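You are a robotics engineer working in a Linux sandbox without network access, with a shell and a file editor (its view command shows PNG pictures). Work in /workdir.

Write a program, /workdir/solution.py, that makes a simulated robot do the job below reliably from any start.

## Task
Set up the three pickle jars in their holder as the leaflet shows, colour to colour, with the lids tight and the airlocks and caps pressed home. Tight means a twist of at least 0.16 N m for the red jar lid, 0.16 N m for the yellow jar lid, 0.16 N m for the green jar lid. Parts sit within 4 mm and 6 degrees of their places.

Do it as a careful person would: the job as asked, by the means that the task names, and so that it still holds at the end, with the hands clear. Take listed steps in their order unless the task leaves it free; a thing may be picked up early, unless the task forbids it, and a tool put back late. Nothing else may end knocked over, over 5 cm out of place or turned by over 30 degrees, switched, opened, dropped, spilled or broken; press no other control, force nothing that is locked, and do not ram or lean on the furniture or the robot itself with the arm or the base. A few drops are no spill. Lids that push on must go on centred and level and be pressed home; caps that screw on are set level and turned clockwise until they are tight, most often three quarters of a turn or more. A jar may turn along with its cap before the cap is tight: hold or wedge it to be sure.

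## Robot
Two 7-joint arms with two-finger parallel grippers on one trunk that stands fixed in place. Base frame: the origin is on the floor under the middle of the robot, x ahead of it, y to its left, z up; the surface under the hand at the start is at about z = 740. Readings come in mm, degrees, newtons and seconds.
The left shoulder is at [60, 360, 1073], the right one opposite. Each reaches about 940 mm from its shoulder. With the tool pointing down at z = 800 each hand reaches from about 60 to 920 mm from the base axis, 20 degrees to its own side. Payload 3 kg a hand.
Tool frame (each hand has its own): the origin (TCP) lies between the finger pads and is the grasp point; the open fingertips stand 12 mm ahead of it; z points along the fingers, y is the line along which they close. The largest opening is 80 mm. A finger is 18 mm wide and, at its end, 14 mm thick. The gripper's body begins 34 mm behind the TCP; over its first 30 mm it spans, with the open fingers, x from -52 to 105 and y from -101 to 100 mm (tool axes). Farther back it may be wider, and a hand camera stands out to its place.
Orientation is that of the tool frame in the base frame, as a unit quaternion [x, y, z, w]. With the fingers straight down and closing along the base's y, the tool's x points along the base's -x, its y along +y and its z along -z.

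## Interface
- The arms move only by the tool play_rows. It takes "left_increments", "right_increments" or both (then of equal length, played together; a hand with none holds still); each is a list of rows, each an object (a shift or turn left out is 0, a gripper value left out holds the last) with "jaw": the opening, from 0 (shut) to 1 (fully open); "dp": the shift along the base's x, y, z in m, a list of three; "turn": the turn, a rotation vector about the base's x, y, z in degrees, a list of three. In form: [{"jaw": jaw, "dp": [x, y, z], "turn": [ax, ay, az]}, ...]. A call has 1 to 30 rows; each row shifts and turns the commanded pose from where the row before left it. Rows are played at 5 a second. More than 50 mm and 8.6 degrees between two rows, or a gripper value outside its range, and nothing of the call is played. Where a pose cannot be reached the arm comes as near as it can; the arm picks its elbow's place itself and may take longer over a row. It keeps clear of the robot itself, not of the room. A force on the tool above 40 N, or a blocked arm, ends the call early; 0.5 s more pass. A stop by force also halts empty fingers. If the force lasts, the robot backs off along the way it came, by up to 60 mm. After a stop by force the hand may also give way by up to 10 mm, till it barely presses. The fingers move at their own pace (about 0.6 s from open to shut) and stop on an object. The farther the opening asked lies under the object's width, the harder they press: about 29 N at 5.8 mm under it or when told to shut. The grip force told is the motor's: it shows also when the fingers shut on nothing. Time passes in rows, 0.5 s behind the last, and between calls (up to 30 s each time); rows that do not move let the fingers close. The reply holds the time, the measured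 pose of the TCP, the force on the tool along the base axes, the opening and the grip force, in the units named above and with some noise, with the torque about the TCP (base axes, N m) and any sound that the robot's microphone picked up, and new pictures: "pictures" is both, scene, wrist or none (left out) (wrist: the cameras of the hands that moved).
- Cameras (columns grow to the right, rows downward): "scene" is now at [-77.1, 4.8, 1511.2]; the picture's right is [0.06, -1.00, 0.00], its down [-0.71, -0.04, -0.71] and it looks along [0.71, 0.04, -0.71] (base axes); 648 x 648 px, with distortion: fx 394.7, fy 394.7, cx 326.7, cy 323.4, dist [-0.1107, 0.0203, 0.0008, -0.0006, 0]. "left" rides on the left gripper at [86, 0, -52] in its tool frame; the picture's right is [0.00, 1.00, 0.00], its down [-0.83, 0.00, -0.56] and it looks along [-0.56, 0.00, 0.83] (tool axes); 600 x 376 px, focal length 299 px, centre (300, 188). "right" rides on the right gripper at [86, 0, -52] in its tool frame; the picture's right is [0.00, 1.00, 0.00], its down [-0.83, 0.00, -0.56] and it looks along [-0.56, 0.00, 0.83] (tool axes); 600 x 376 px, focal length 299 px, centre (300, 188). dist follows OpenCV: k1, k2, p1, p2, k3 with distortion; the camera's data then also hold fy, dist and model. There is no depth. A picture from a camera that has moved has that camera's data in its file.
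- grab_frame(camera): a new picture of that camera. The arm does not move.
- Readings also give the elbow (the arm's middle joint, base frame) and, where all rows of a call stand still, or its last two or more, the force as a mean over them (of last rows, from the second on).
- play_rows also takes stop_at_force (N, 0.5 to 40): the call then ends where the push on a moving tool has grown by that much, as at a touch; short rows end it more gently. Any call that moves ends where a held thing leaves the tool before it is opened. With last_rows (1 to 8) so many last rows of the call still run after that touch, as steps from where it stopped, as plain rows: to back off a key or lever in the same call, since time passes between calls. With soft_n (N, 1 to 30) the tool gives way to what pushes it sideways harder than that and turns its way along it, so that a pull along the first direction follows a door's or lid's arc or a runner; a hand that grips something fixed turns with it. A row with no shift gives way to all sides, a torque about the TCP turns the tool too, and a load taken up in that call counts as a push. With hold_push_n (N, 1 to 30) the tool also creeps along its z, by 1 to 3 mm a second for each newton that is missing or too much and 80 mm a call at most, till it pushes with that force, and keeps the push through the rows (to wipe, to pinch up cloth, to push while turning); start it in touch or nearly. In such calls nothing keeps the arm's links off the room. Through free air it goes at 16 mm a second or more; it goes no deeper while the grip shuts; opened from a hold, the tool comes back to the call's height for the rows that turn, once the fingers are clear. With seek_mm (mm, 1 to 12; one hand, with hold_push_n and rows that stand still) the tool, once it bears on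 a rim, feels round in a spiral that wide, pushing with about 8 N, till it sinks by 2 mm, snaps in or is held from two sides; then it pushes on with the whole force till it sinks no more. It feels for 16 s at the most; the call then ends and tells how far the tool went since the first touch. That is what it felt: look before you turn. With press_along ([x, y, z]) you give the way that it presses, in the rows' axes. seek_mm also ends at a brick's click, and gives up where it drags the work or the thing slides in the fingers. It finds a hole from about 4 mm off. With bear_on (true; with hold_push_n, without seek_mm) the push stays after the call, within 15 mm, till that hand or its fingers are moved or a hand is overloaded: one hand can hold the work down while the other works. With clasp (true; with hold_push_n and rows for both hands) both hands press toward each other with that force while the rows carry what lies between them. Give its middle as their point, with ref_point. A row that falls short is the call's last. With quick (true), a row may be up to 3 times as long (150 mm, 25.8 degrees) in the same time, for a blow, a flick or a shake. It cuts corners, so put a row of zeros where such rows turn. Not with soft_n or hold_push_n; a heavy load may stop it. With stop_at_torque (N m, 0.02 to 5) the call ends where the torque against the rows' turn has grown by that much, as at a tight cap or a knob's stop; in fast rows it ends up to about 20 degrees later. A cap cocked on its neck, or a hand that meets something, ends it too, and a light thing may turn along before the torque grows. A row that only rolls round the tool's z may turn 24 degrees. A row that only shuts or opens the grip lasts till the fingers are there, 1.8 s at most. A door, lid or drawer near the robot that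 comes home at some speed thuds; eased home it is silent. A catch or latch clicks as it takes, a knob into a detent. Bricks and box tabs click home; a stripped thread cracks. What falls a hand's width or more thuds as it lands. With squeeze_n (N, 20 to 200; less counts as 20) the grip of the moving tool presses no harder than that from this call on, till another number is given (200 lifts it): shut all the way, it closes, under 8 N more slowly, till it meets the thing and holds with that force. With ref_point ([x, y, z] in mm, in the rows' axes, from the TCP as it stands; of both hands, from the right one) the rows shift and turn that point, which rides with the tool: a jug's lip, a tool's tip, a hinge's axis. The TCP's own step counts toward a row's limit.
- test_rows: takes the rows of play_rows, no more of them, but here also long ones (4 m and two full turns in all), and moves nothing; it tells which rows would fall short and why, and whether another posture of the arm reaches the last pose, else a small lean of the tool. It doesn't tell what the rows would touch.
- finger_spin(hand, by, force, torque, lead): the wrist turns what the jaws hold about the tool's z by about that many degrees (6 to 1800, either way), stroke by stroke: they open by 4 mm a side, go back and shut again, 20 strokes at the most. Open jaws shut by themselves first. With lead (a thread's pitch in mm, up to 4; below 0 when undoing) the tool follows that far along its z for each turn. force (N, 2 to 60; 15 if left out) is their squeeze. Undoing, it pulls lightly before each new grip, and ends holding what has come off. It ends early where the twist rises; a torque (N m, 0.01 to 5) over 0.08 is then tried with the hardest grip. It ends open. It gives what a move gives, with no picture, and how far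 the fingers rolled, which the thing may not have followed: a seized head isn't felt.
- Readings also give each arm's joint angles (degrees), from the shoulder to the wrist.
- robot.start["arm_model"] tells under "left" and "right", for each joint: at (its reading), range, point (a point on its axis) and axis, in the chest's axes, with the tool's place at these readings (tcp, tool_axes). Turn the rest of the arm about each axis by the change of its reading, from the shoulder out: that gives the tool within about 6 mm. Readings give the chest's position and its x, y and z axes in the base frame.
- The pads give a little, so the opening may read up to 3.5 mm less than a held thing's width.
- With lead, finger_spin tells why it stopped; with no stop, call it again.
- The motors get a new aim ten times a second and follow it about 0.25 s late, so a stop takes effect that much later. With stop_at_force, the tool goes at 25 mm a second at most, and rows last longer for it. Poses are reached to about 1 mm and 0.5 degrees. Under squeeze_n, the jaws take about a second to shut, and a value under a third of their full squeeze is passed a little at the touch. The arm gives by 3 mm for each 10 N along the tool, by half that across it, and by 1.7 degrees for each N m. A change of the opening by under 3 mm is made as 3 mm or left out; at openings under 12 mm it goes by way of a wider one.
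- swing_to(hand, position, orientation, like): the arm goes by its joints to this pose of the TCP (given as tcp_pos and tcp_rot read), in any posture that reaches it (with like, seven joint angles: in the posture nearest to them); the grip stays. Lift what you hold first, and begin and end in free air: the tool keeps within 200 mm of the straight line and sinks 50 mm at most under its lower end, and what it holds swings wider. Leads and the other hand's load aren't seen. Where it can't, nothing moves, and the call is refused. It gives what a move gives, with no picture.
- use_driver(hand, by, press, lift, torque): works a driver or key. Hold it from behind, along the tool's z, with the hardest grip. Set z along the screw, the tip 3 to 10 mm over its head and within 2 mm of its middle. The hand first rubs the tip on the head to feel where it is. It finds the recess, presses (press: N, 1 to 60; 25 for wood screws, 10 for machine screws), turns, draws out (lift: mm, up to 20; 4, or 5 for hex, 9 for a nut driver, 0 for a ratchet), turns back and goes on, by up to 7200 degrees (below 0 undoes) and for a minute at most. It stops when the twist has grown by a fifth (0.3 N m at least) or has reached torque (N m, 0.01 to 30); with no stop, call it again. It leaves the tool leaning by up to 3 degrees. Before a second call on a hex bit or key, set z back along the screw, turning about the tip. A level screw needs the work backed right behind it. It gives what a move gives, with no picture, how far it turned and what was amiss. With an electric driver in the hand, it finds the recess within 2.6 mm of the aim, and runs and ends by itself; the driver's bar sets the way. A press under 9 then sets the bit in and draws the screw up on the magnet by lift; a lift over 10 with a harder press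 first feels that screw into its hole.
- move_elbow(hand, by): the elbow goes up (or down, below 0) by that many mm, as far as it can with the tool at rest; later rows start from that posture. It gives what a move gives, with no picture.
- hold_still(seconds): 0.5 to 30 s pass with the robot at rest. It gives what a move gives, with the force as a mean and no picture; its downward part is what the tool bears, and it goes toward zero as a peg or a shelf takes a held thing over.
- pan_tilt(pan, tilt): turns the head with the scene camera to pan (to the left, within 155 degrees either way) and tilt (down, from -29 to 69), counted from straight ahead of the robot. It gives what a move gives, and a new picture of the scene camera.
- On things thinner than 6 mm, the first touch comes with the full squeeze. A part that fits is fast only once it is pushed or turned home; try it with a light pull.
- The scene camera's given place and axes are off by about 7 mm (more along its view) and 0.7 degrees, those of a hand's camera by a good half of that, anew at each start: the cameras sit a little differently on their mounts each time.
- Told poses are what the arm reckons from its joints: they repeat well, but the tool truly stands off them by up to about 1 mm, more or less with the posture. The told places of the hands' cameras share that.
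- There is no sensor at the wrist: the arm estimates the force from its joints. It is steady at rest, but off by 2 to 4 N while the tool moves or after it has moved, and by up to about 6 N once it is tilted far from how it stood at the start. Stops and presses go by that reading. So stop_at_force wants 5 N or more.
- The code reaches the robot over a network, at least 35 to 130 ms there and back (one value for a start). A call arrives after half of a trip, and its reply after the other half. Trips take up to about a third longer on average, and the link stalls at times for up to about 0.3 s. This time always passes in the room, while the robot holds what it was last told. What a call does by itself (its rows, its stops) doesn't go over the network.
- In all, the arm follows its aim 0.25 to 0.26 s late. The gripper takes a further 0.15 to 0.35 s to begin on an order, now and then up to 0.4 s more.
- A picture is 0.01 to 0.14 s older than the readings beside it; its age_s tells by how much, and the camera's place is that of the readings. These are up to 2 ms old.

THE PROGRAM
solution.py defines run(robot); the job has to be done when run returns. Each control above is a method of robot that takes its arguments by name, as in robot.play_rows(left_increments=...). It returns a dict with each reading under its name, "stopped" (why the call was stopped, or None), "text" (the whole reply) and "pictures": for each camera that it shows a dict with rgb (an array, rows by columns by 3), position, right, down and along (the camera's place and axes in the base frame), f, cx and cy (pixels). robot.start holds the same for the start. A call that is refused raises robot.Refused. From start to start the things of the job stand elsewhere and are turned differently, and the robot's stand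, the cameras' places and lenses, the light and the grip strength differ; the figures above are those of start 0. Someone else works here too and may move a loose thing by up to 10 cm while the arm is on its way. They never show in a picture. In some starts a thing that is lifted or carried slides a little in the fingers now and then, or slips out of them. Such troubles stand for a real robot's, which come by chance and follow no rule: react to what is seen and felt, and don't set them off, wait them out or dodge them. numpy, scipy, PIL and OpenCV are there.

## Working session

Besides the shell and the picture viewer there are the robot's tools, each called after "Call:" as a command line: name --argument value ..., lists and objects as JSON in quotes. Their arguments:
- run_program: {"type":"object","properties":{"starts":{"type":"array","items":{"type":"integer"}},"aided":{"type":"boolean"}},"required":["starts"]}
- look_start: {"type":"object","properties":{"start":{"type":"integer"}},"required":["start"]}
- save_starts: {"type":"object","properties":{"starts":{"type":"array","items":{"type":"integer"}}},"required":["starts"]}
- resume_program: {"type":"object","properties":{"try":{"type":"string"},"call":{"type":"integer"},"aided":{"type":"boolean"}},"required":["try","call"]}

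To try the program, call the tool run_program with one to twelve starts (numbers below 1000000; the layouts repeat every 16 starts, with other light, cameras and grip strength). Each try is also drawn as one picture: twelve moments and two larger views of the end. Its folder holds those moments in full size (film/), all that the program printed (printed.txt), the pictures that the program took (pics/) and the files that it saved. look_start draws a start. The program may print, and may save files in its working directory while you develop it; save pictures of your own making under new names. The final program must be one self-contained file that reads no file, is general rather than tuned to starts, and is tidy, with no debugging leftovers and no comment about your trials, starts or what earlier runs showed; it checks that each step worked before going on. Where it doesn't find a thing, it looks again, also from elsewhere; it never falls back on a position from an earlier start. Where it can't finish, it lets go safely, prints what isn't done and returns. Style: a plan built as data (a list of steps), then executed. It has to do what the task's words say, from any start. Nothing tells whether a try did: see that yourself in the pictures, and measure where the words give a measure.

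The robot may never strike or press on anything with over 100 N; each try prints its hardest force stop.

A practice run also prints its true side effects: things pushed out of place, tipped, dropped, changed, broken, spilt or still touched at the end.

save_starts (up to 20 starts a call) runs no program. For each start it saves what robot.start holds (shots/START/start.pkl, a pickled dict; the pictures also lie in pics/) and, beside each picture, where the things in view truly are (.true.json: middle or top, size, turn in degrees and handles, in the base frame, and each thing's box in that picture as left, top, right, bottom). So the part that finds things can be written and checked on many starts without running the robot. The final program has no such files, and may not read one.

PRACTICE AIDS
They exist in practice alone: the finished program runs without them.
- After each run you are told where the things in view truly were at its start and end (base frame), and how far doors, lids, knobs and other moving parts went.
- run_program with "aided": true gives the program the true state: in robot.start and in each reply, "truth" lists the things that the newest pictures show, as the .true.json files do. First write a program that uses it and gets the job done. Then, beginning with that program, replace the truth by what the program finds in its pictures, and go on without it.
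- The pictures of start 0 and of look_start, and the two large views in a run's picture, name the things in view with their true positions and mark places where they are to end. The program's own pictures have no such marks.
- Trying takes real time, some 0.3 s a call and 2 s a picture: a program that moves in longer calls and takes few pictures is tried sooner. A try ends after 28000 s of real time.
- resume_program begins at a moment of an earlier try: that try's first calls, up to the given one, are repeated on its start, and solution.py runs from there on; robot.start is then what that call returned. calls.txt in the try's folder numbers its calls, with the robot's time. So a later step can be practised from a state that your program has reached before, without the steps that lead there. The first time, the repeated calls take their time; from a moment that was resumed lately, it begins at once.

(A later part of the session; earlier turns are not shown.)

View /tmp/sc0.png

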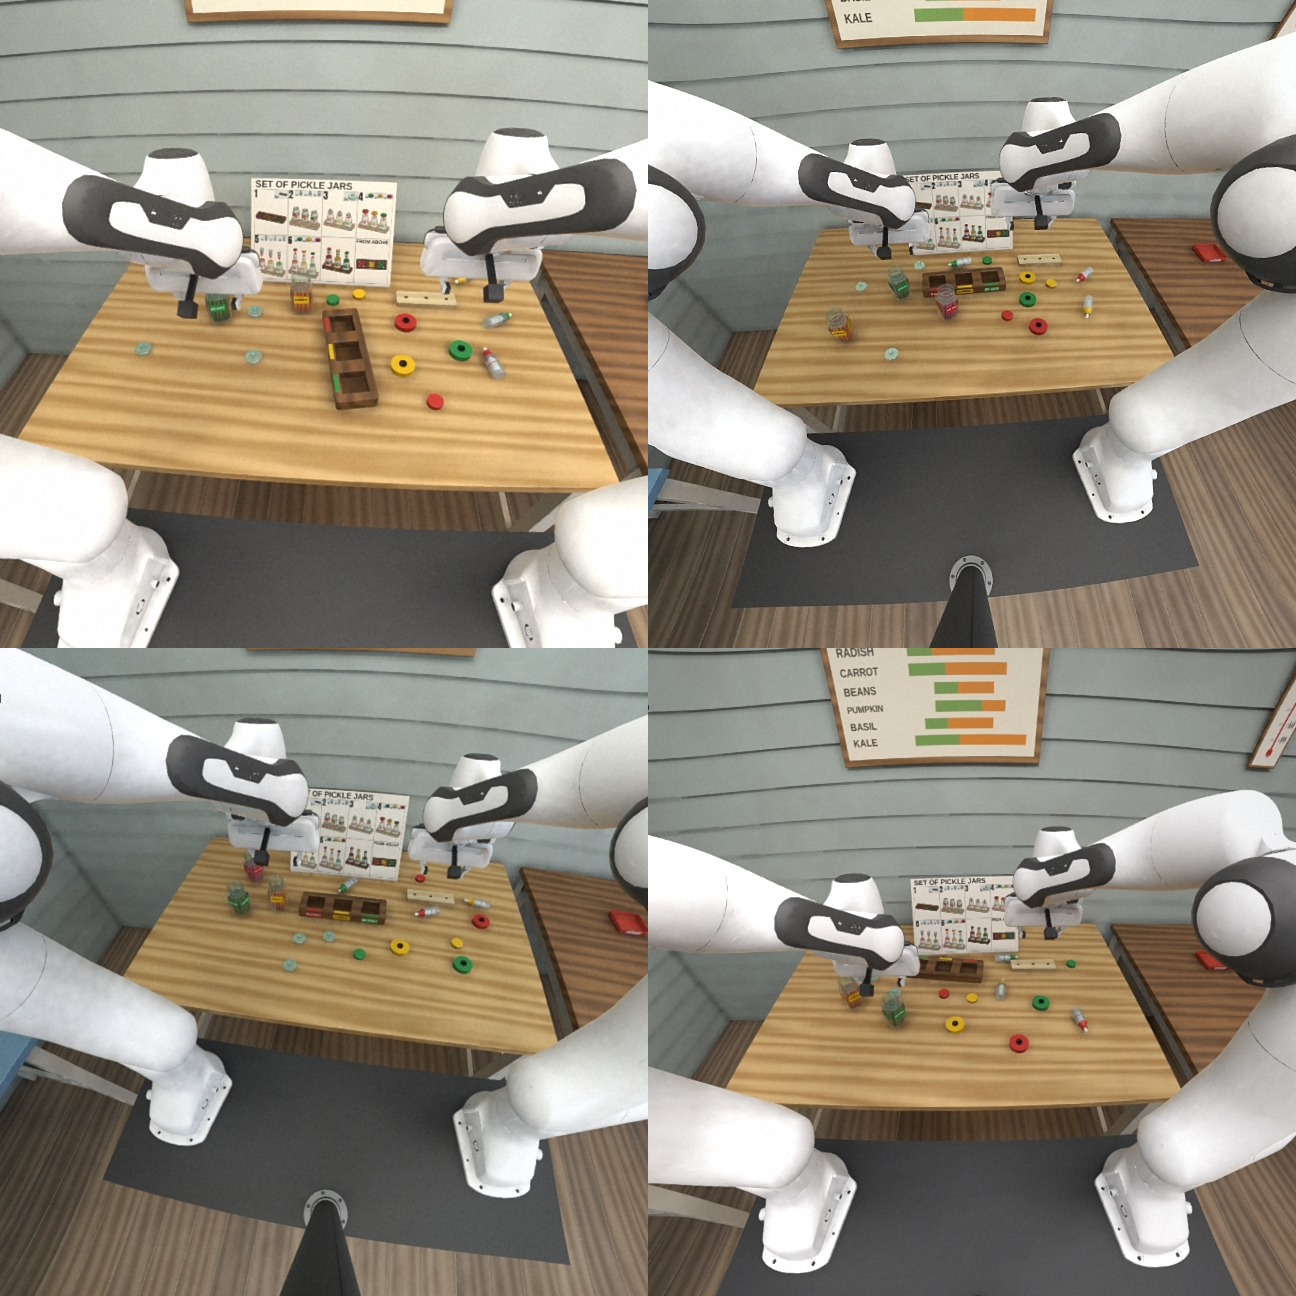

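View /tmp/sc1.png

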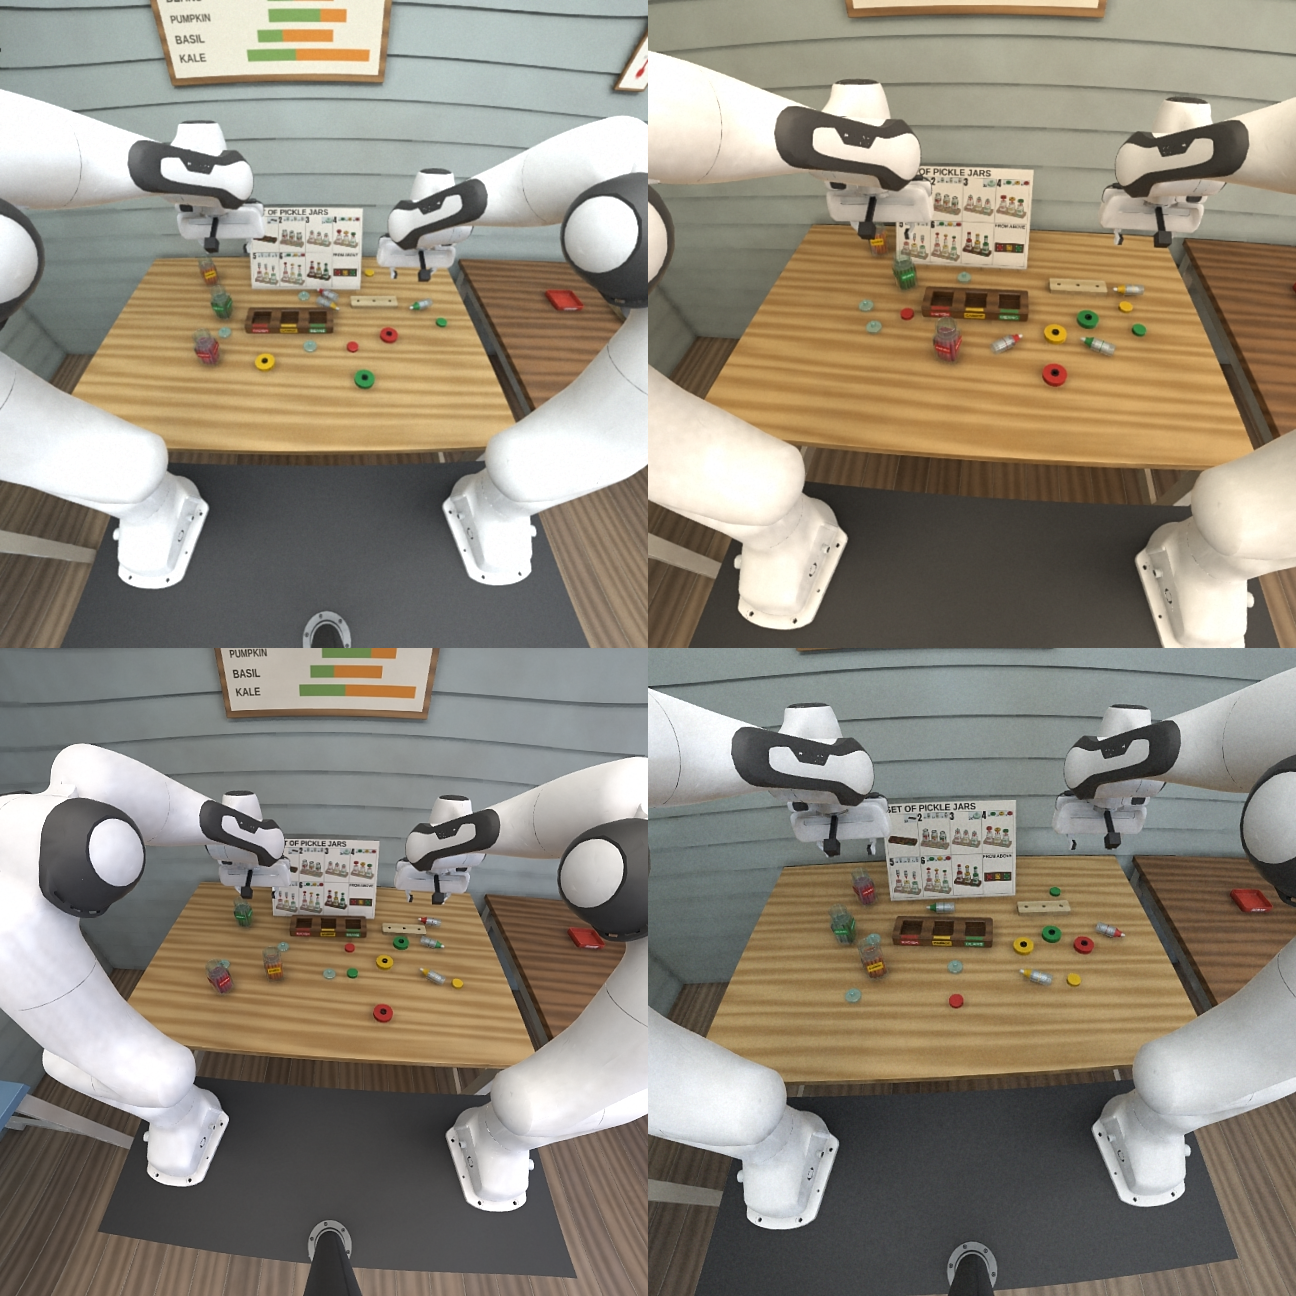

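View /tmp/sc3.png

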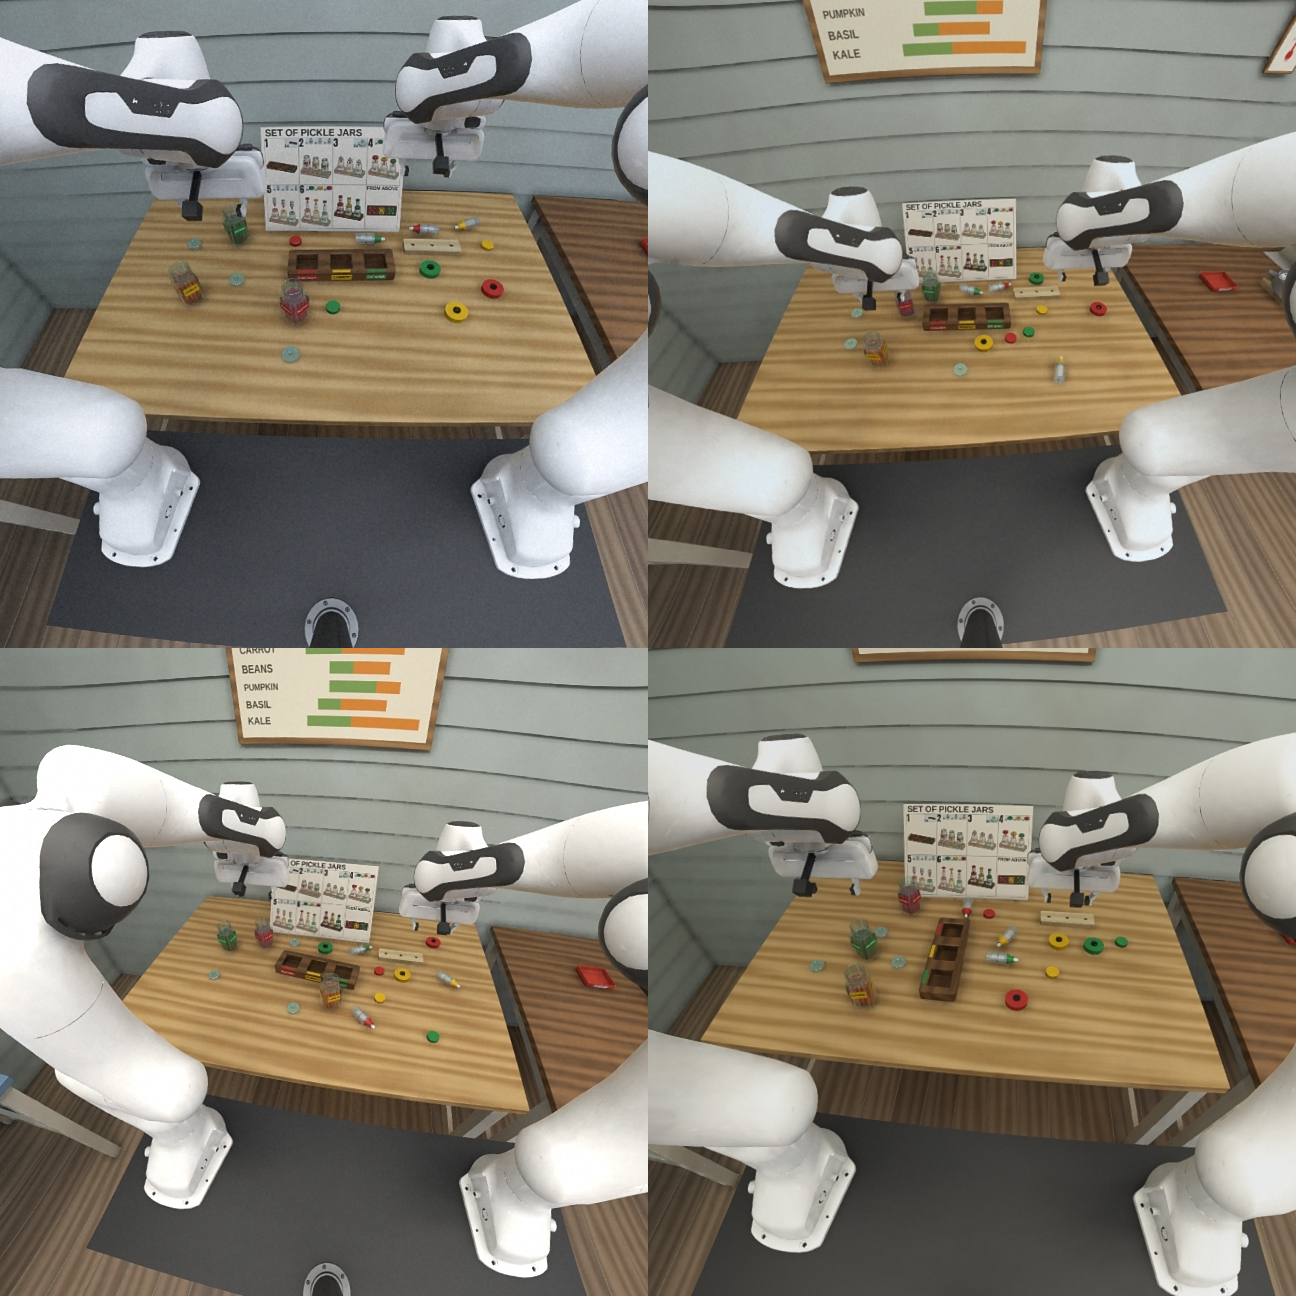

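```bash
mkdir -p /workdir/dev; cd /workdir; cat > dev/base.py <<'E'
import numpy as np, cv2, json, pickle
from scipy.spatial.transform import Rotation as Rot
DOWN=np.array([[-1,0,0],[0,1,0],[0,0,-1.]])
def rz(a): return Rot.from_euler('z',a,degrees=True).as_matrix()
def ry(a): return Rot.from_euler('y',a,degrees=True).as_matrix()
def rx(a): return Rot.from_euler('x',a,degrees=True).as_matrix()
class B:
    def __init__(s,robot):
        s.r=robot; s.last=robot.start; s.n=0
    def pose(s,h):
        return np.array(s.last[h+'_tcp_pos'],float),Rot.from_quat(s.last[h+'_tcp_rot']).as_matrix()
    def call(s,name,**k):
        s.last=getattr(s.r,name)(**k); return s.last
    def move(s,h,p,R=None,step=45,astep=8,jaw=None,**k):
        p0,R0=s.pose(h)
        if R is None: R=R0
        d=np.array(p,float)-p0; rv=Rot.from_matrix(R@R0.T).as_rotvec(degrees=True)
        n=int(max(1,np.ceil(np.linalg.norm(d)/step),np.ceil(np.linalg.norm(rv)/astep)))
        rows=[{'dp':list(d/n/1000),'turn':list(rv/n)} for i in range(n)]
        if jaw is not None: rows[0]['jaw']=jaw
        while rows:
            s.call('play_rows',**{h+'_increments':rows[:30]},**k); rows=rows[30:]
            if s.last['stopped']: break
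        p1,R1=s.pose(h)
        print('move',h,np.round(p,1),'err',np.round(p1-p,1),round(np.degrees(Rot.from_matrix(R@R1.T).magnitude()),2),s.last['stopped'],'F',s.last[h+'_ft_force'],'t',s.last['t'])
        return s.last
    def snap(s,cam,name=None):
        r=s.call('grab_frame',camera=cam)
        return r['pictures'][cam]
E
cat > dev/ex1.py <<'E'
CAM=np.array([86,0,-52.])
def run(robot):
    b=B(robot)
    print([m for m in dir(robot) if not m.startswith('_')])
    # leaflet
    b.move('left',[500,400,1050])
    R=ry(-50)@DOWN
    for y,z,x in [(40,900,650),(120,950,760),(0,950,760),(0,860,760)]:
        b.move('right',np.array([x-20,y,z+60]),R)
        b.snap('right')
    print(b.last['text'])
    b.move('right',[600,-200,1000],DOWN)
    R=ry(20)@DOWN
    for p in [(561,-368,830),(601,-298,800),(443,-212,790),(790,-230,830),(564,-9,900)]:
        b.move('right',[p[0],p[1],900],R)
        b.move('right',p,R)
        b.snap('right')
        b.move('right',[p[0],p[1],900],R)
    b.move('right',[500,-300,1000],DOWN)
    for p in [(549,225,800),(557,517,800),(696,344,900),(620,344,880)]:
        b.move('left',[p[0],p[1],950],DOWN)
        b.move('left',p,DOWN)
        b.snap('left')
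        b.move('left',[p[0],p[1],950],DOWN)
E
cat dev/base.py dev/ex1.py > solution.py
```

```text
(no output)
```

Call:
run_program --starts '[0]' --aided true

```text
start 0: the program crashed; ended at 4 s after 3 calls; force stops 0; side effects: none; picture: runs/003_start0/film.png
truly, at the start (base frame, mm): oak jar holder middle [564.0, -9.0, 757.0], turned -170.0 degrees; red label jar middle [814.0, 361.0, 799.0], turned 54.0 degrees; glass weight middle [557.0, 517.0, 753.0], turned 91.0 degrees; yellow label jar middle [742.0, 121.0, 799.0], turned 92.0 degrees; glass weight middle [714.0, 252.0, 753.0], turned -163.0 degrees; green label jar middle [696.0, 344.0, 799.0], turned -75.0 degrees; glass weight middle [549.0, 225.0, 753.0], turned 53.0 degrees; red jar lid middle [694.0, -164.0, 750.0], turned 144.0 degrees; red airlock middle [561.0, -368.0, 756.0], turned -78.0 degrees; red airlock cap middle [443.0, -212.0, 746.0], turned -82.0 degrees; yellow jar lid middle [542.0, -145.0, 750.0], turned 28.0 degrees; yellow airlock middle [899.0, -361.0, 756.0], turned -48.0 degrees; yellow airlock cap middle [805.0, -38.0, 746.0], turned 82.0 degrees; green jar lid middle [601.0, -298.0, 750.0], turned 46.0 degrees; green airlock middle [716.0, -424.0, 756.0], turned 118.0 degrees; green airlock cap middle [777.0, 37.0, 746.0], turned 180.0 degrees
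truly, at the end (base frame, mm): oak jar holder middle [564.0, -9.0, 757.0], turned -170.0 degrees; red label jar middle [814.0, 361.0, 799.0], turned 54.0 degrees; glass weight middle [557.0, 517.0, 753.0], turned 91.0 degrees; yellow label jar middle [742.0, 121.0, 799.0], turned 92.0 degrees; glass weight middle [714.0, 252.0, 753.0], turned -163.0 degrees; green label jar middle [696.0, 344.0, 799.0], turned -75.0 degrees; glass weight middle [549.0, 225.0, 753.0], turned 53.0 degrees; red jar lid middle [694.0, -164.0, 750.0], turned 144.0 degrees; red airlock middle [561.0, -368.0, 756.0], turned -78.0 degrees; red airlock cap middle [443.0, -212.0, 746.0], turned -82.0 degrees; yellow jar lid middle [542.0, -145.0, 750.0], turned 28.0 degrees; yellow airlock cap middle [805.0, -38.0, 746.0], turned 82.0 degrees; green jar lid middle [601.0, -298.0, 750.0], turned 46.0 degrees; green airlock middle [716.0, -424.0, 756.0], turned 118.0 degrees; green airlock cap middle [777.0, 37.0, 746.0], turned 180.0 degrees; pickle leaflet middle [948.0, 79.0, 873.0], turned -91.0 degrees
['Refused', 'start']
move left [ 500  400 1050] err [ 0.3 -0.6  0.3] 0.0 None F [-1.3, -0.9, 1.7] t 2.1
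move right [630  40 960] err [ 0.3 -0.5 -0.4] 0.34 None F [0.3, -2.3, 3.6] t 4.1
Traceback (most recent call last):
  File "solution.py", line 38, in run
    b.move('right',np.array([x-20,y,z+60]),R)
    ~~~~~~^^^^^^^^^^^^^^^^^^^^^^^^^^^^^^^^^^^
  File "solution.py", line 15, in move
    p0,R0=s.pose(h)
          ~~~~~~^^^
  File "solution.py", line 11, in pose
    return np.array(s.last[h+'_tcp_pos'],float),Rot.from_quat(s.last[h+'_tcp_rot']).as_matrix()
                    ~~~~~~^^^^^^^^^^^^^^
KeyError: 'right_tcp_pos'
```

```bash
cd /workdir; sed -i 's/s.last=getattr(s.r,name)(\*\*k); return s.last/s.last={**s.last,**getattr(s.r,name)(**k)}; return s.last/' dev/base.py; cat dev/base.py dev/ex1.py > solution.py; ls runs/003_start0 runs/003_start0/*; cat runs/003_start0/calls.txt | cut -c1-300
```

```text
runs/003_start0/calls.txt
runs/003_start0/film.png
runs/003_start0/printed.txt
runs/003_start0/solution.py

runs/003_start0:
calls.txt
film
film.png
pics
printed.txt
solution.py

runs/003_start0/film:
00_0s.png
01_0s.png
02_0s.png
03_0s.png
04_0s.png
05_0s.png
06_4s.png
07_4s.png
08_4s.png
09_4s.png
10_4s.png
11_4s.png

runs/003_start0/pics:
000_left.json
000_left.png
000_right.json
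000_right.png
000_scene.json
000_scene.png
003_right.json
003_right.png
1 2.1 s play_rows
2 4.1 s play_rows
3 4.2 s grab_frame
```

Call:
run_program --starts '[0]' --aided true

```text
start 0: the program ran to its end; ended at 55 s after 47 calls; force stops 0; side effects: none; picture: runs/004_start0/film.png
truly, at the start (base frame, mm): oak jar holder middle [564.0, -9.0, 757.0], turned -170.0 degrees; red label jar middle [814.0, 361.0, 799.0], turned 54.0 degrees; glass weight middle [557.0, 517.0, 753.0], turned 91.0 degrees; yellow label jar middle [742.0, 121.0, 799.0], turned 92.0 degrees; glass weight middle [714.0, 252.0, 753.0], turned -163.0 degrees; green label jar middle [696.0, 344.0, 799.0], turned -75.0 degrees; glass weight middle [549.0, 225.0, 753.0], turned 53.0 degrees; red jar lid middle [694.0, -164.0, 750.0], turned 144.0 degrees; red airlock middle [561.0, -368.0, 756.0], turned -78.0 degrees; red airlock cap middle [443.0, -212.0, 746.0], turned -82.0 degrees; yellow jar lid middle [542.0, -145.0, 750.0], turned 28.0 degrees; yellow airlock middle [899.0, -361.0, 756.0], turned -48.0 degrees; yellow airlock cap middle [805.0, -38.0, 746.0], turned 82.0 degrees; green jar lid middle [601.0, -298.0, 750.0], turned 46.0 degrees; green airlock middle [716.0, -424.0, 756.0], turned 118.0 degrees; green airlock cap middle [777.0, 37.0, 746.0], turned 180.0 degrees
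truly, at the end (base frame, mm): oak jar holder middle [564.0, -9.0, 757.0], turned -170.0 degrees; red label jar middle [814.0, 361.0, 799.0], turned 54.0 degrees; glass weight middle [557.0, 517.0, 753.0], turned 91.0 degrees; yellow label jar middle [742.0, 121.0, 799.0], turned 92.0 degrees; glass weight middle [714.0, 252.0, 753.0], turned -163.0 degrees; green label jar middle [696.0, 344.0, 799.0], turned -75.0 degrees; glass weight middle [549.0, 225.0, 753.0], turned 53.0 degrees; red jar lid middle [694.0, -164.0, 750.0], turned 144.0 degrees; red airlock middle [561.0, -368.0, 756.0], turned -78.0 degrees; red airlock cap middle [443.0, -212.0, 746.0], turned -82.0 degrees; yellow jar lid middle [542.0, -145.0, 750.0], turned 28.0 degrees; yellow airlock middle [899.0, -361.0, 756.0], turned -48.0 degrees; yellow airlock cap middle [805.0, -38.0, 746.0], turned 82.0 degrees; green jar lid middle [601.0, -298.0, 750.0], turned 46.0 degrees; green airlock middle [716.0, -424.0, 756.0], turned 118.0 degrees; green airlock cap middle [777.0, 37.0, 746.0], turned 180.0 degrees

move right [740   0 920] err [-0.1 -1.3  0.2] 0.4 None F [0.2, -2.3, 2.7] t 8.2
taken
move right [ 600 -200 1000] err [ 0.1 -0.1  0.1] 0.56 None F [0.0, -0.4, -0.4] t 10.3
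move right [ 561 -368  900] err [-0.6  0.6  0.3] 0.74 None F [-1.4, 1.0, -1.1] t 11.9
move right [ 561 -368  830] err [ 0.4 -0.8  0.5] 0.17 None F [0.0, -0.9, -1.3] t 12.8
move right [ 561 -368  900] err [-0.4  0.4  0.4] 0.56 None F [-0.1, 0.3, -3.4] t 14.0
move right [ 601 -298  900] err [ 1.  -0.8 -0.9] 0.23 None F [0.7, -1.4, -1.9] t 15.8
move right [ 601 -298  800] err [0.3 0.9 0.3] 0.18 None F [0.9, -1.4, -2.2] t 17.7
move right [ 601 -298  900] err [-0.7 -0.5 -0.1] 0.5 None F [1.2, -0.4, -2.7] t 19.1
move right [ 443 -212  900] err [0.1 0.3 0.2] 0.14 None F [0.2, -1.2, -1.2] t 20.6
move right [ 443 -212  790] err [-0.4  0.4  0.4] 0.23 None F [1.1, -0.8, 0.1] t 21.8
move right [ 443 -212  900] err [ 0.5 -0.7 -0.4] 0.25 None F [0.0, -0.3, -0.7] t 23.1
move right [ 790 -230  900] err [-11.3   0.1  -1.1] 0.51 None F [0.2, 0.9, -0.6] t 25.7
move right [ 790 -230  830] err [-10.5   0.6  46.1] 0.59 None F [0.0, -1.0, -2.3] t 26.7
move right [ 790 -230  900] err [-10.8   0.2 -22.1] 0.35 None F [0.2, 0.8, 0.5] t 27.5
move right [564  -9 900] err [ 0.4 -0.7  0.3] 0.18 None F [0.9, -1.7, -1.1] t 29.8
move right [564  -9 900] err [ 0.4 -0.2  0.8] 0.12 None F [0.4, -1.4, -0.9] t 30.6
move right [564  -9 900] err [-0.3  0.  -1.1] 0.12 None F [-0.5, -1.1, -0.3] t 31.4
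move right [ 500 -300 1000] err [ 0.7  1.  -0.5] 0.26 None F [0.2, -1.4, 0.1] t 34.2
move left [549 225 950] err [-0.4  2.2 -0.2] 0.16 None F [0.2, 0.0, 2.3] t 36.5
move left [549 225 800] err [-0.3 -0.7 -0.3] 0.11 None F [0.6, -0.2, 3.0] t 38.6
move left [549 225 950] err [ 0.3 -0.1  0.3] 0.36 None F [1.2, -2.4, 1.2] t 40.1
move left [557 517 950] err [ 0.1 -1.   0.8] 0.34 None F [-0.9, -1.1, 0.7] t 42.8
move left [557 517 800] err [-0.3  1.  -0.8] 0.38 None F [0.2, -1.5, 1.4] t 45.0
move left [557 517 950] err [0.  0.5 0.6] 0.16 None F [-0.2, -0.9, 3.3] t 46.4
move left [696 344 950] err [ 0.7 -0.7  0.1] 0.23 None F [1.6, -0.8, 0.7] t 48.0
move left [696 344 900] err [-0.8 -0.2  0.2] 0.11 None F [0.5, -0.5, 1.6] t 49.0
move left [696 344 950] err [0.4 0.3 0.1] 0.16 None F [0.4, -2.1, 1.0] t 50.0
move left [620 344 950] err [-0.1 -0.9 -1. ] 0.16 None F [1.6, -1.4, 2.1] t 51.8
move left [620 344 880] err [0.1 0.3 0.2] 0.47 None F [0.8, 0.2, 0.3] t 53.5
move left [620 344 950] err [-0.1  0.7  0.4] 0.47 None F [1.9, 0.3, 1.6] t 54.6
```

```bash
cd /workdir; ls runs/004_start0/pics | grep png | tr '\n' ' '; cat > dev/mont.py <<'E'
import sys
from PIL import Image
# usage: mont.py out cols scale rot files...
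out,cols,sc,rot=sys.argv[1],int(sys.argv[2]),float(sys.argv[3]),int(sys.argv[4])
ims=[Image.open(f).convert('RGB').rotate(rot) for f in sys.argv[5:]]
ims=[i.resize((int(i.width*sc),int(i.height*sc)),Image.LANCZOS) for i in ims]
w=max(i.width for i in ims);h=max(i.height for i in ims)
W=Image.new('RGB',(w*cols,h*((len(ims)+cols-1)//cols)))
for k,i in enumerate(ims): W.paste(i,((k%cols)*w,(k//cols)*h))
W.save(out)
E
P=runs/004_start0/pics; python3 dev/mont.py /tmp/a.png 2 1.3 180 $(ls $P/*right.png | sed -n 2,5p)
```

```text
000_left.png 000_right.png 000_scene.png 003_right.png 006_right.png 008_right.png 010_right.png 015_right.png 020_right.png 024_right.png 029_right.png 034_right.png 040_left.png 045_left.png 050_left.png 055_left.png 
```

View /tmp/a.png

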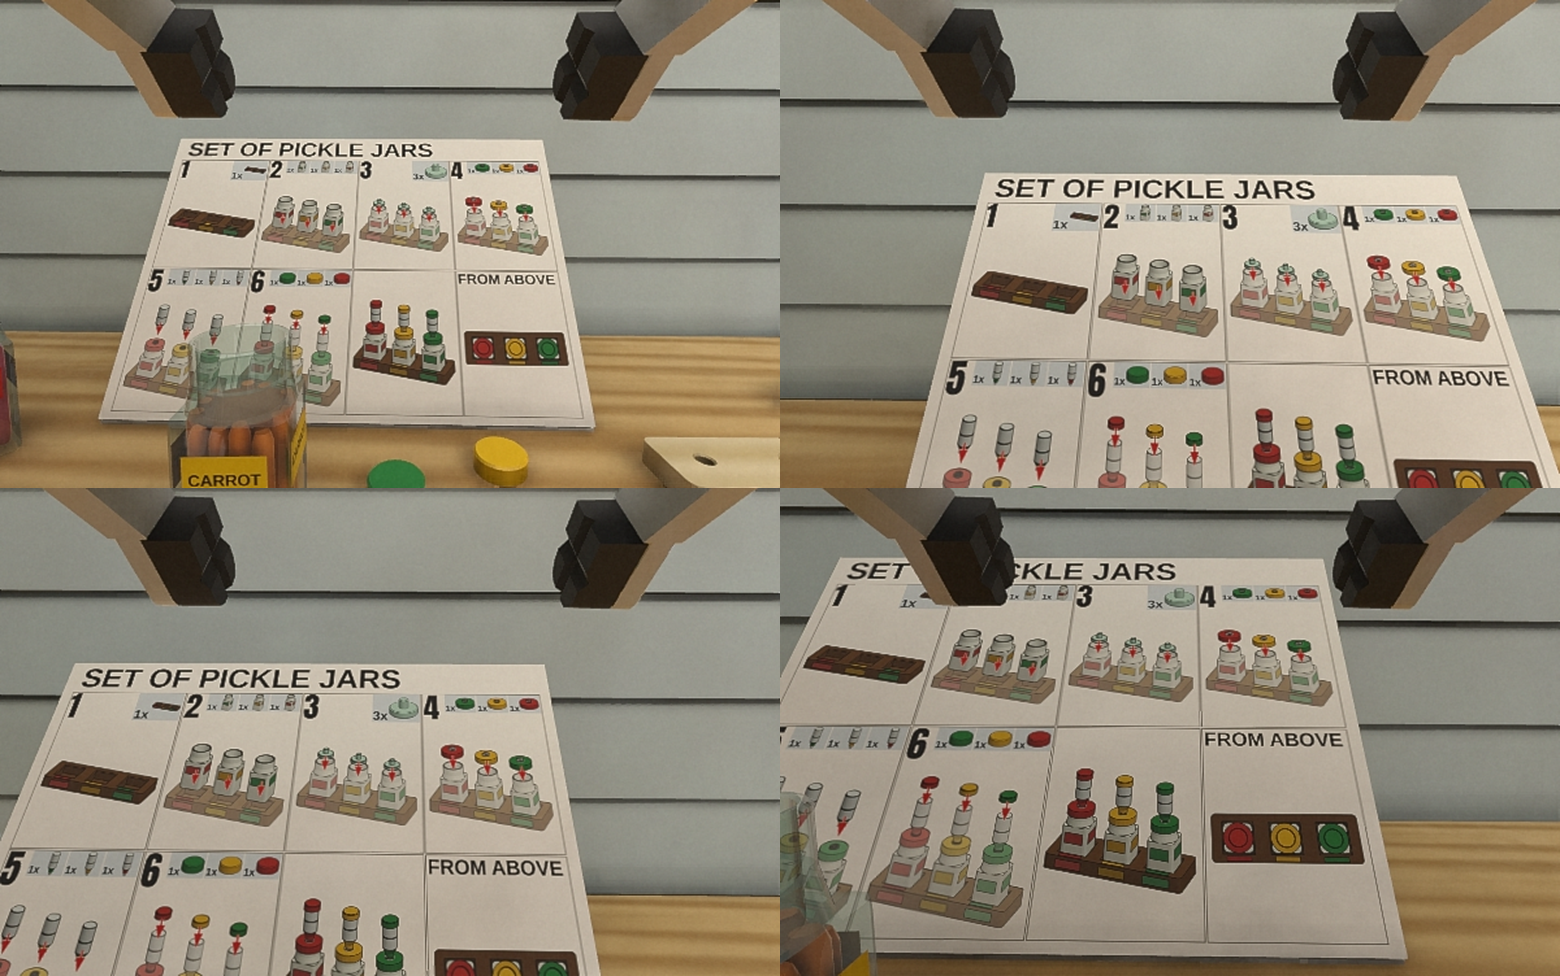

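```bash
cd /workdir; P=runs/004_start0/pics; python3 dev/mont.py /tmp/a.png 2 1.3 180 $P/015_right.png $P/020_right.png $P/024_right.png $P/029_right.png $P/034_right.png $P/040_left.png;  python3 dev/mont.py /tmp/b.png 2 1.3 180 $P/050_left.png $P/055_left.png
```

```text
(no output)
```

View /tmp/a.png

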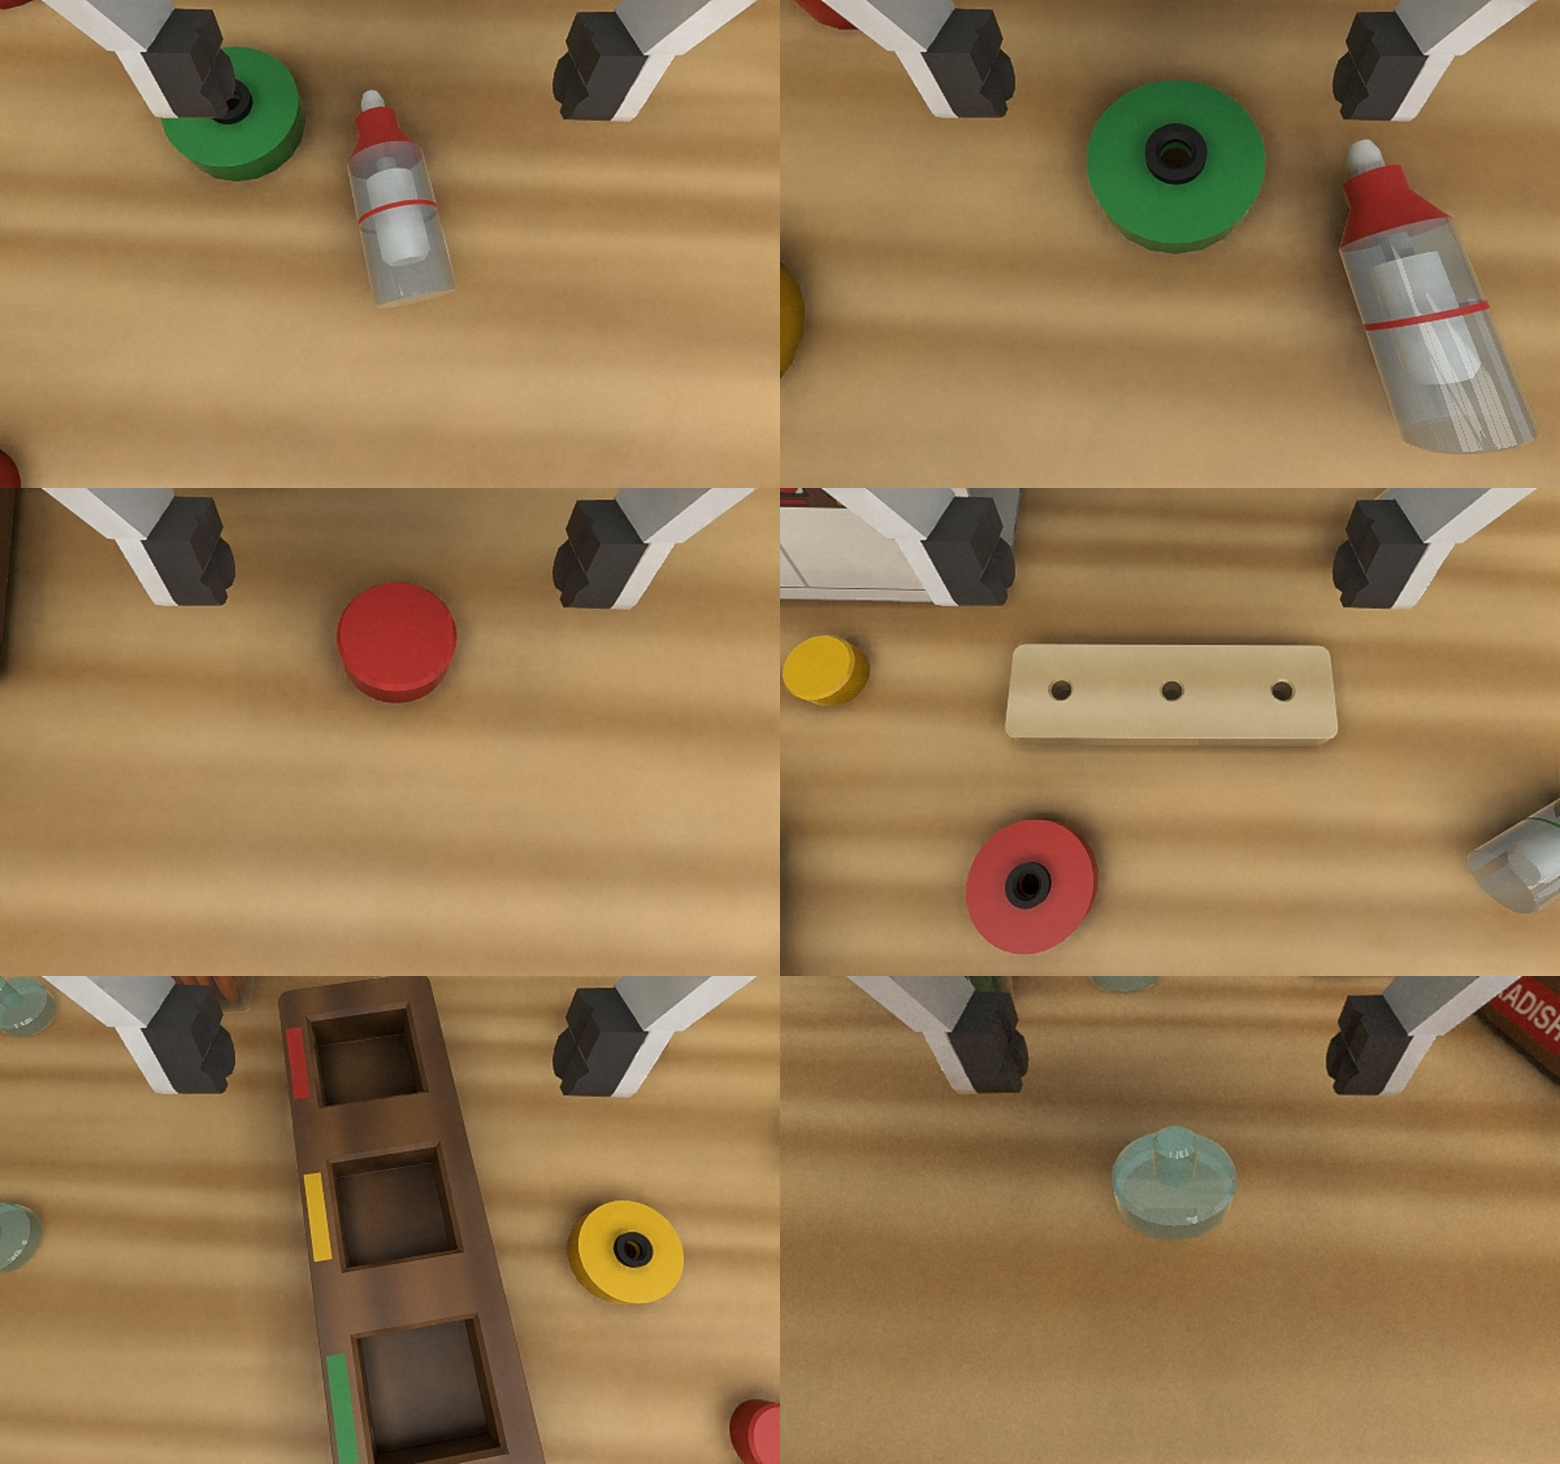

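View /tmp/b.png

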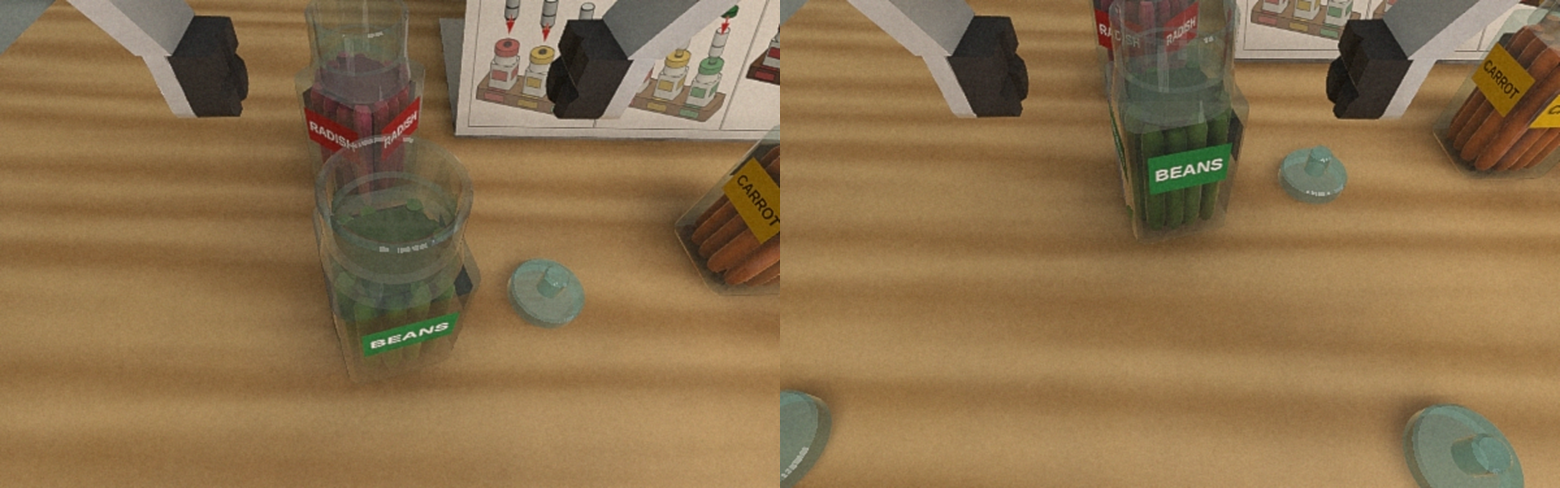

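View /workdir/runs/004_start0/film.png

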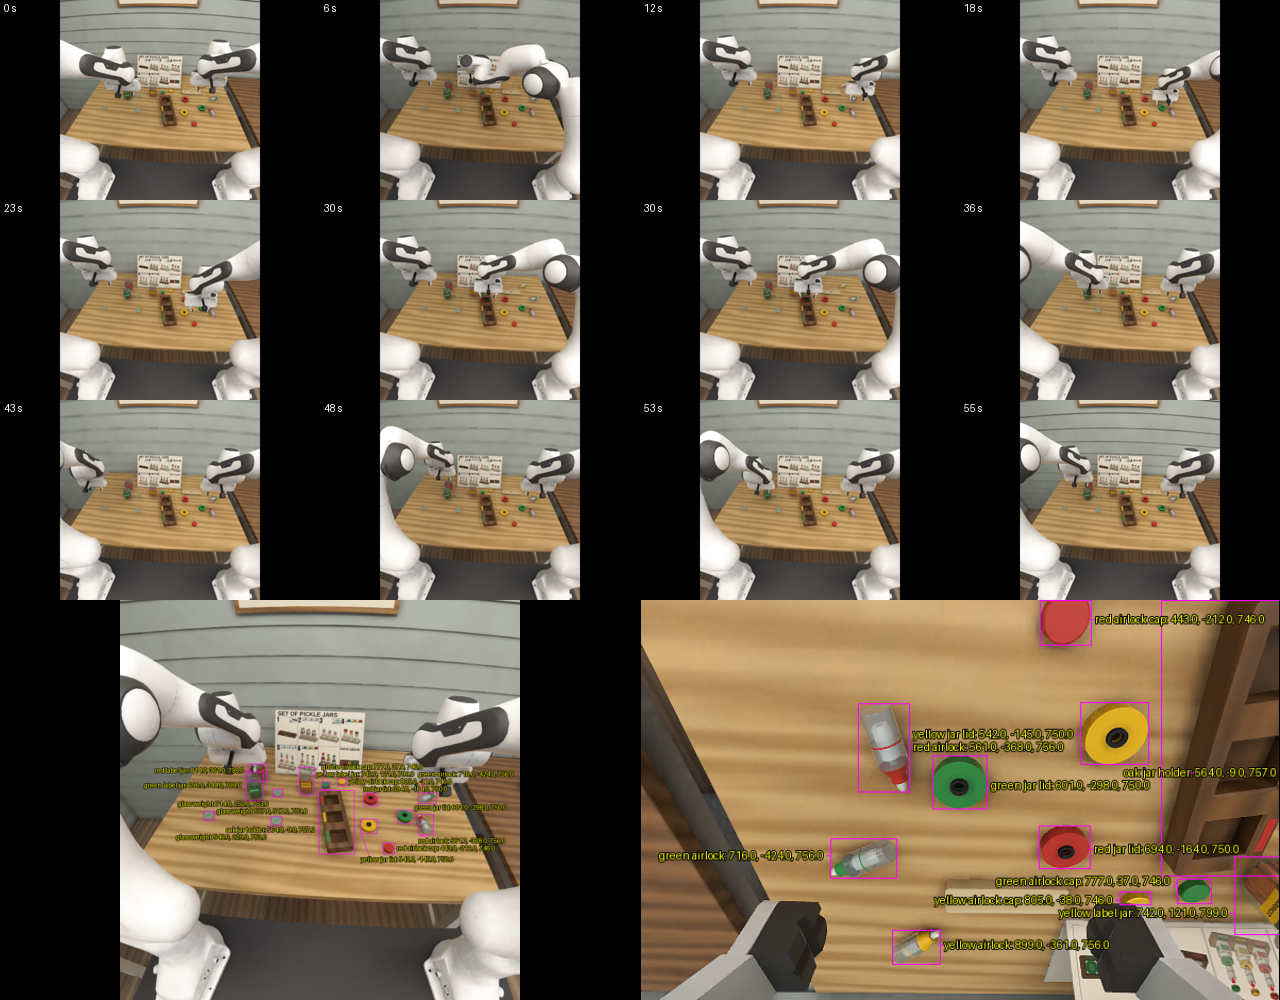

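Call:
save_starts --starts '[16,19,20,25,35,41,1003,1009]'

```text
shots/16: start.pkl, pics/000_scene.true.json, pics/000_right.true.json, pics/000_left.true.json
shots/19: start.pkl, pics/000_scene.true.json, pics/000_right.true.json, pics/000_left.true.json
shots/20: start.pkl, pics/000_scene.true.json, pics/000_right.true.json, pics/000_left.true.json
shots/25: start.pkl, pics/000_scene.true.json, pics/000_right.true.json, pics/000_left.true.json
shots/35: start.pkl, pics/000_scene.true.json, pics/000_right.true.json, pics/000_left.true.json
shots/41: start.pkl, pics/000_scene.true.json, pics/000_right.true.json, pics/000_left.true.json
shots/1003: start.pkl, pics/000_scene.true.json, pics/000_right.true.json, pics/000_left.true.json
shots/1009: start.pkl, pics/000_scene.true.json, pics/000_right.true.json, pics/000_left.true.json
```

```bash
cd /workdir; python3 - <<'E'
import json,pickle
for s in [3,19,35,9,25,41,1003,11,1009,1]:
    d=pickle.load(open(f'shots/{s}/start.pkl','rb'))
    th=json.load(open(f'shots/{s}/pics/000_scene.true.json'))['things']
    print(s,s%16,d['left_tcp_pos'],d['head pan, tilt'],d['pictures']['scene']['f'],d['pictures']['left']['f'],d['pictures']['right']['f'],[ (t['centre'][:2],t['yaw']) for t in th[:4]])
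E
```

```text
3 3 [462.6, 230.8, 989.2] [-0.5, 42.4] 299.5 298.7 298.7 [([767.0, 112.0], 83.0), ([878.0, 421.0], 141.0), ([739.0, 374.0], -14.0), ([611.0, 413.0], -137.0)]
19 3 [548.8, 322.1, 1037.9] [6.0, 50.6] 320.9 298.7 298.7 [([767.0, 112.0], 83.0), ([878.0, 421.0], 141.0), ([739.0, 374.0], -14.0), ([611.0, 413.0], -137.0)]
35 3 [590.3, 362.9, 1084.2] [1.2, 44.4] 333.9 298.7 298.7 [([767.0, 112.0], 83.0), ([878.0, 421.0], 141.0), ([739.0, 374.0], -14.0), ([611.0, 413.0], -137.0)]
9 9 [490.4, 300.2, 1049.1] [5.5, 39.2] 362.6 298.7 298.7 [([714.0, 95.0], -91.0), ([688.0, 486.0], 131.0), ([483.0, 87.0], 52.0), ([962.0, 382.0], -74.0)]
25 9 [586.1, 312.1, 1051.4] [13.0, 38.5] 291.6 298.7 298.7 [([714.0, 95.0], -91.0), ([688.0, 486.0], 131.0), ([483.0, 87.0], 52.0), ([962.0, 382.0], -74.0)]
41 9 [627.3, 307.8, 1041.2] [6.6, 44.1] 365.9 298.7 298.7 [([714.0, 95.0], -91.0), ([688.0, 486.0], 131.0), ([483.0, 87.0], 52.0), ([962.0, 382.0], -74.0)]
1003 11 [494.9, 204.3, 1043.0] [3.9, 53.4] 379.9 298.7 298.7 [([761.0, 14.0], -91.0), ([731.0, 431.0], 58.0), ([603.0, 98.0], 81.0), ([943.0, 352.0], -165.0)]
11 11 [498.3, 169.8, 1035.6] [0.1, 45.0] 290.4 298.7 298.7 [([761.0, 14.0], -91.0), ([731.0, 431.0], 58.0), ([801.0, 225.0], 145.0), ([603.0, 98.0], 81.0)]
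1009 1 [532.0, 163.5, 993.3] [-1.8, 49.0] 313.9 298.7 298.7 [([679.0, -27.0], -87.0), ([545.0, 32.0], 29.0), ([694.0, 350.0], 136.0), ([475.0, 363.0], 4.0)]
1 1 [562.4, 158.6, 1001.2] [-3.9, 52.3] 291.3 298.7 298.7 [([679.0, -27.0], -87.0), ([545.0, 32.0], 29.0), ([694.0, 350.0], 136.0), ([475.0, 363.0], 4.0)]
```

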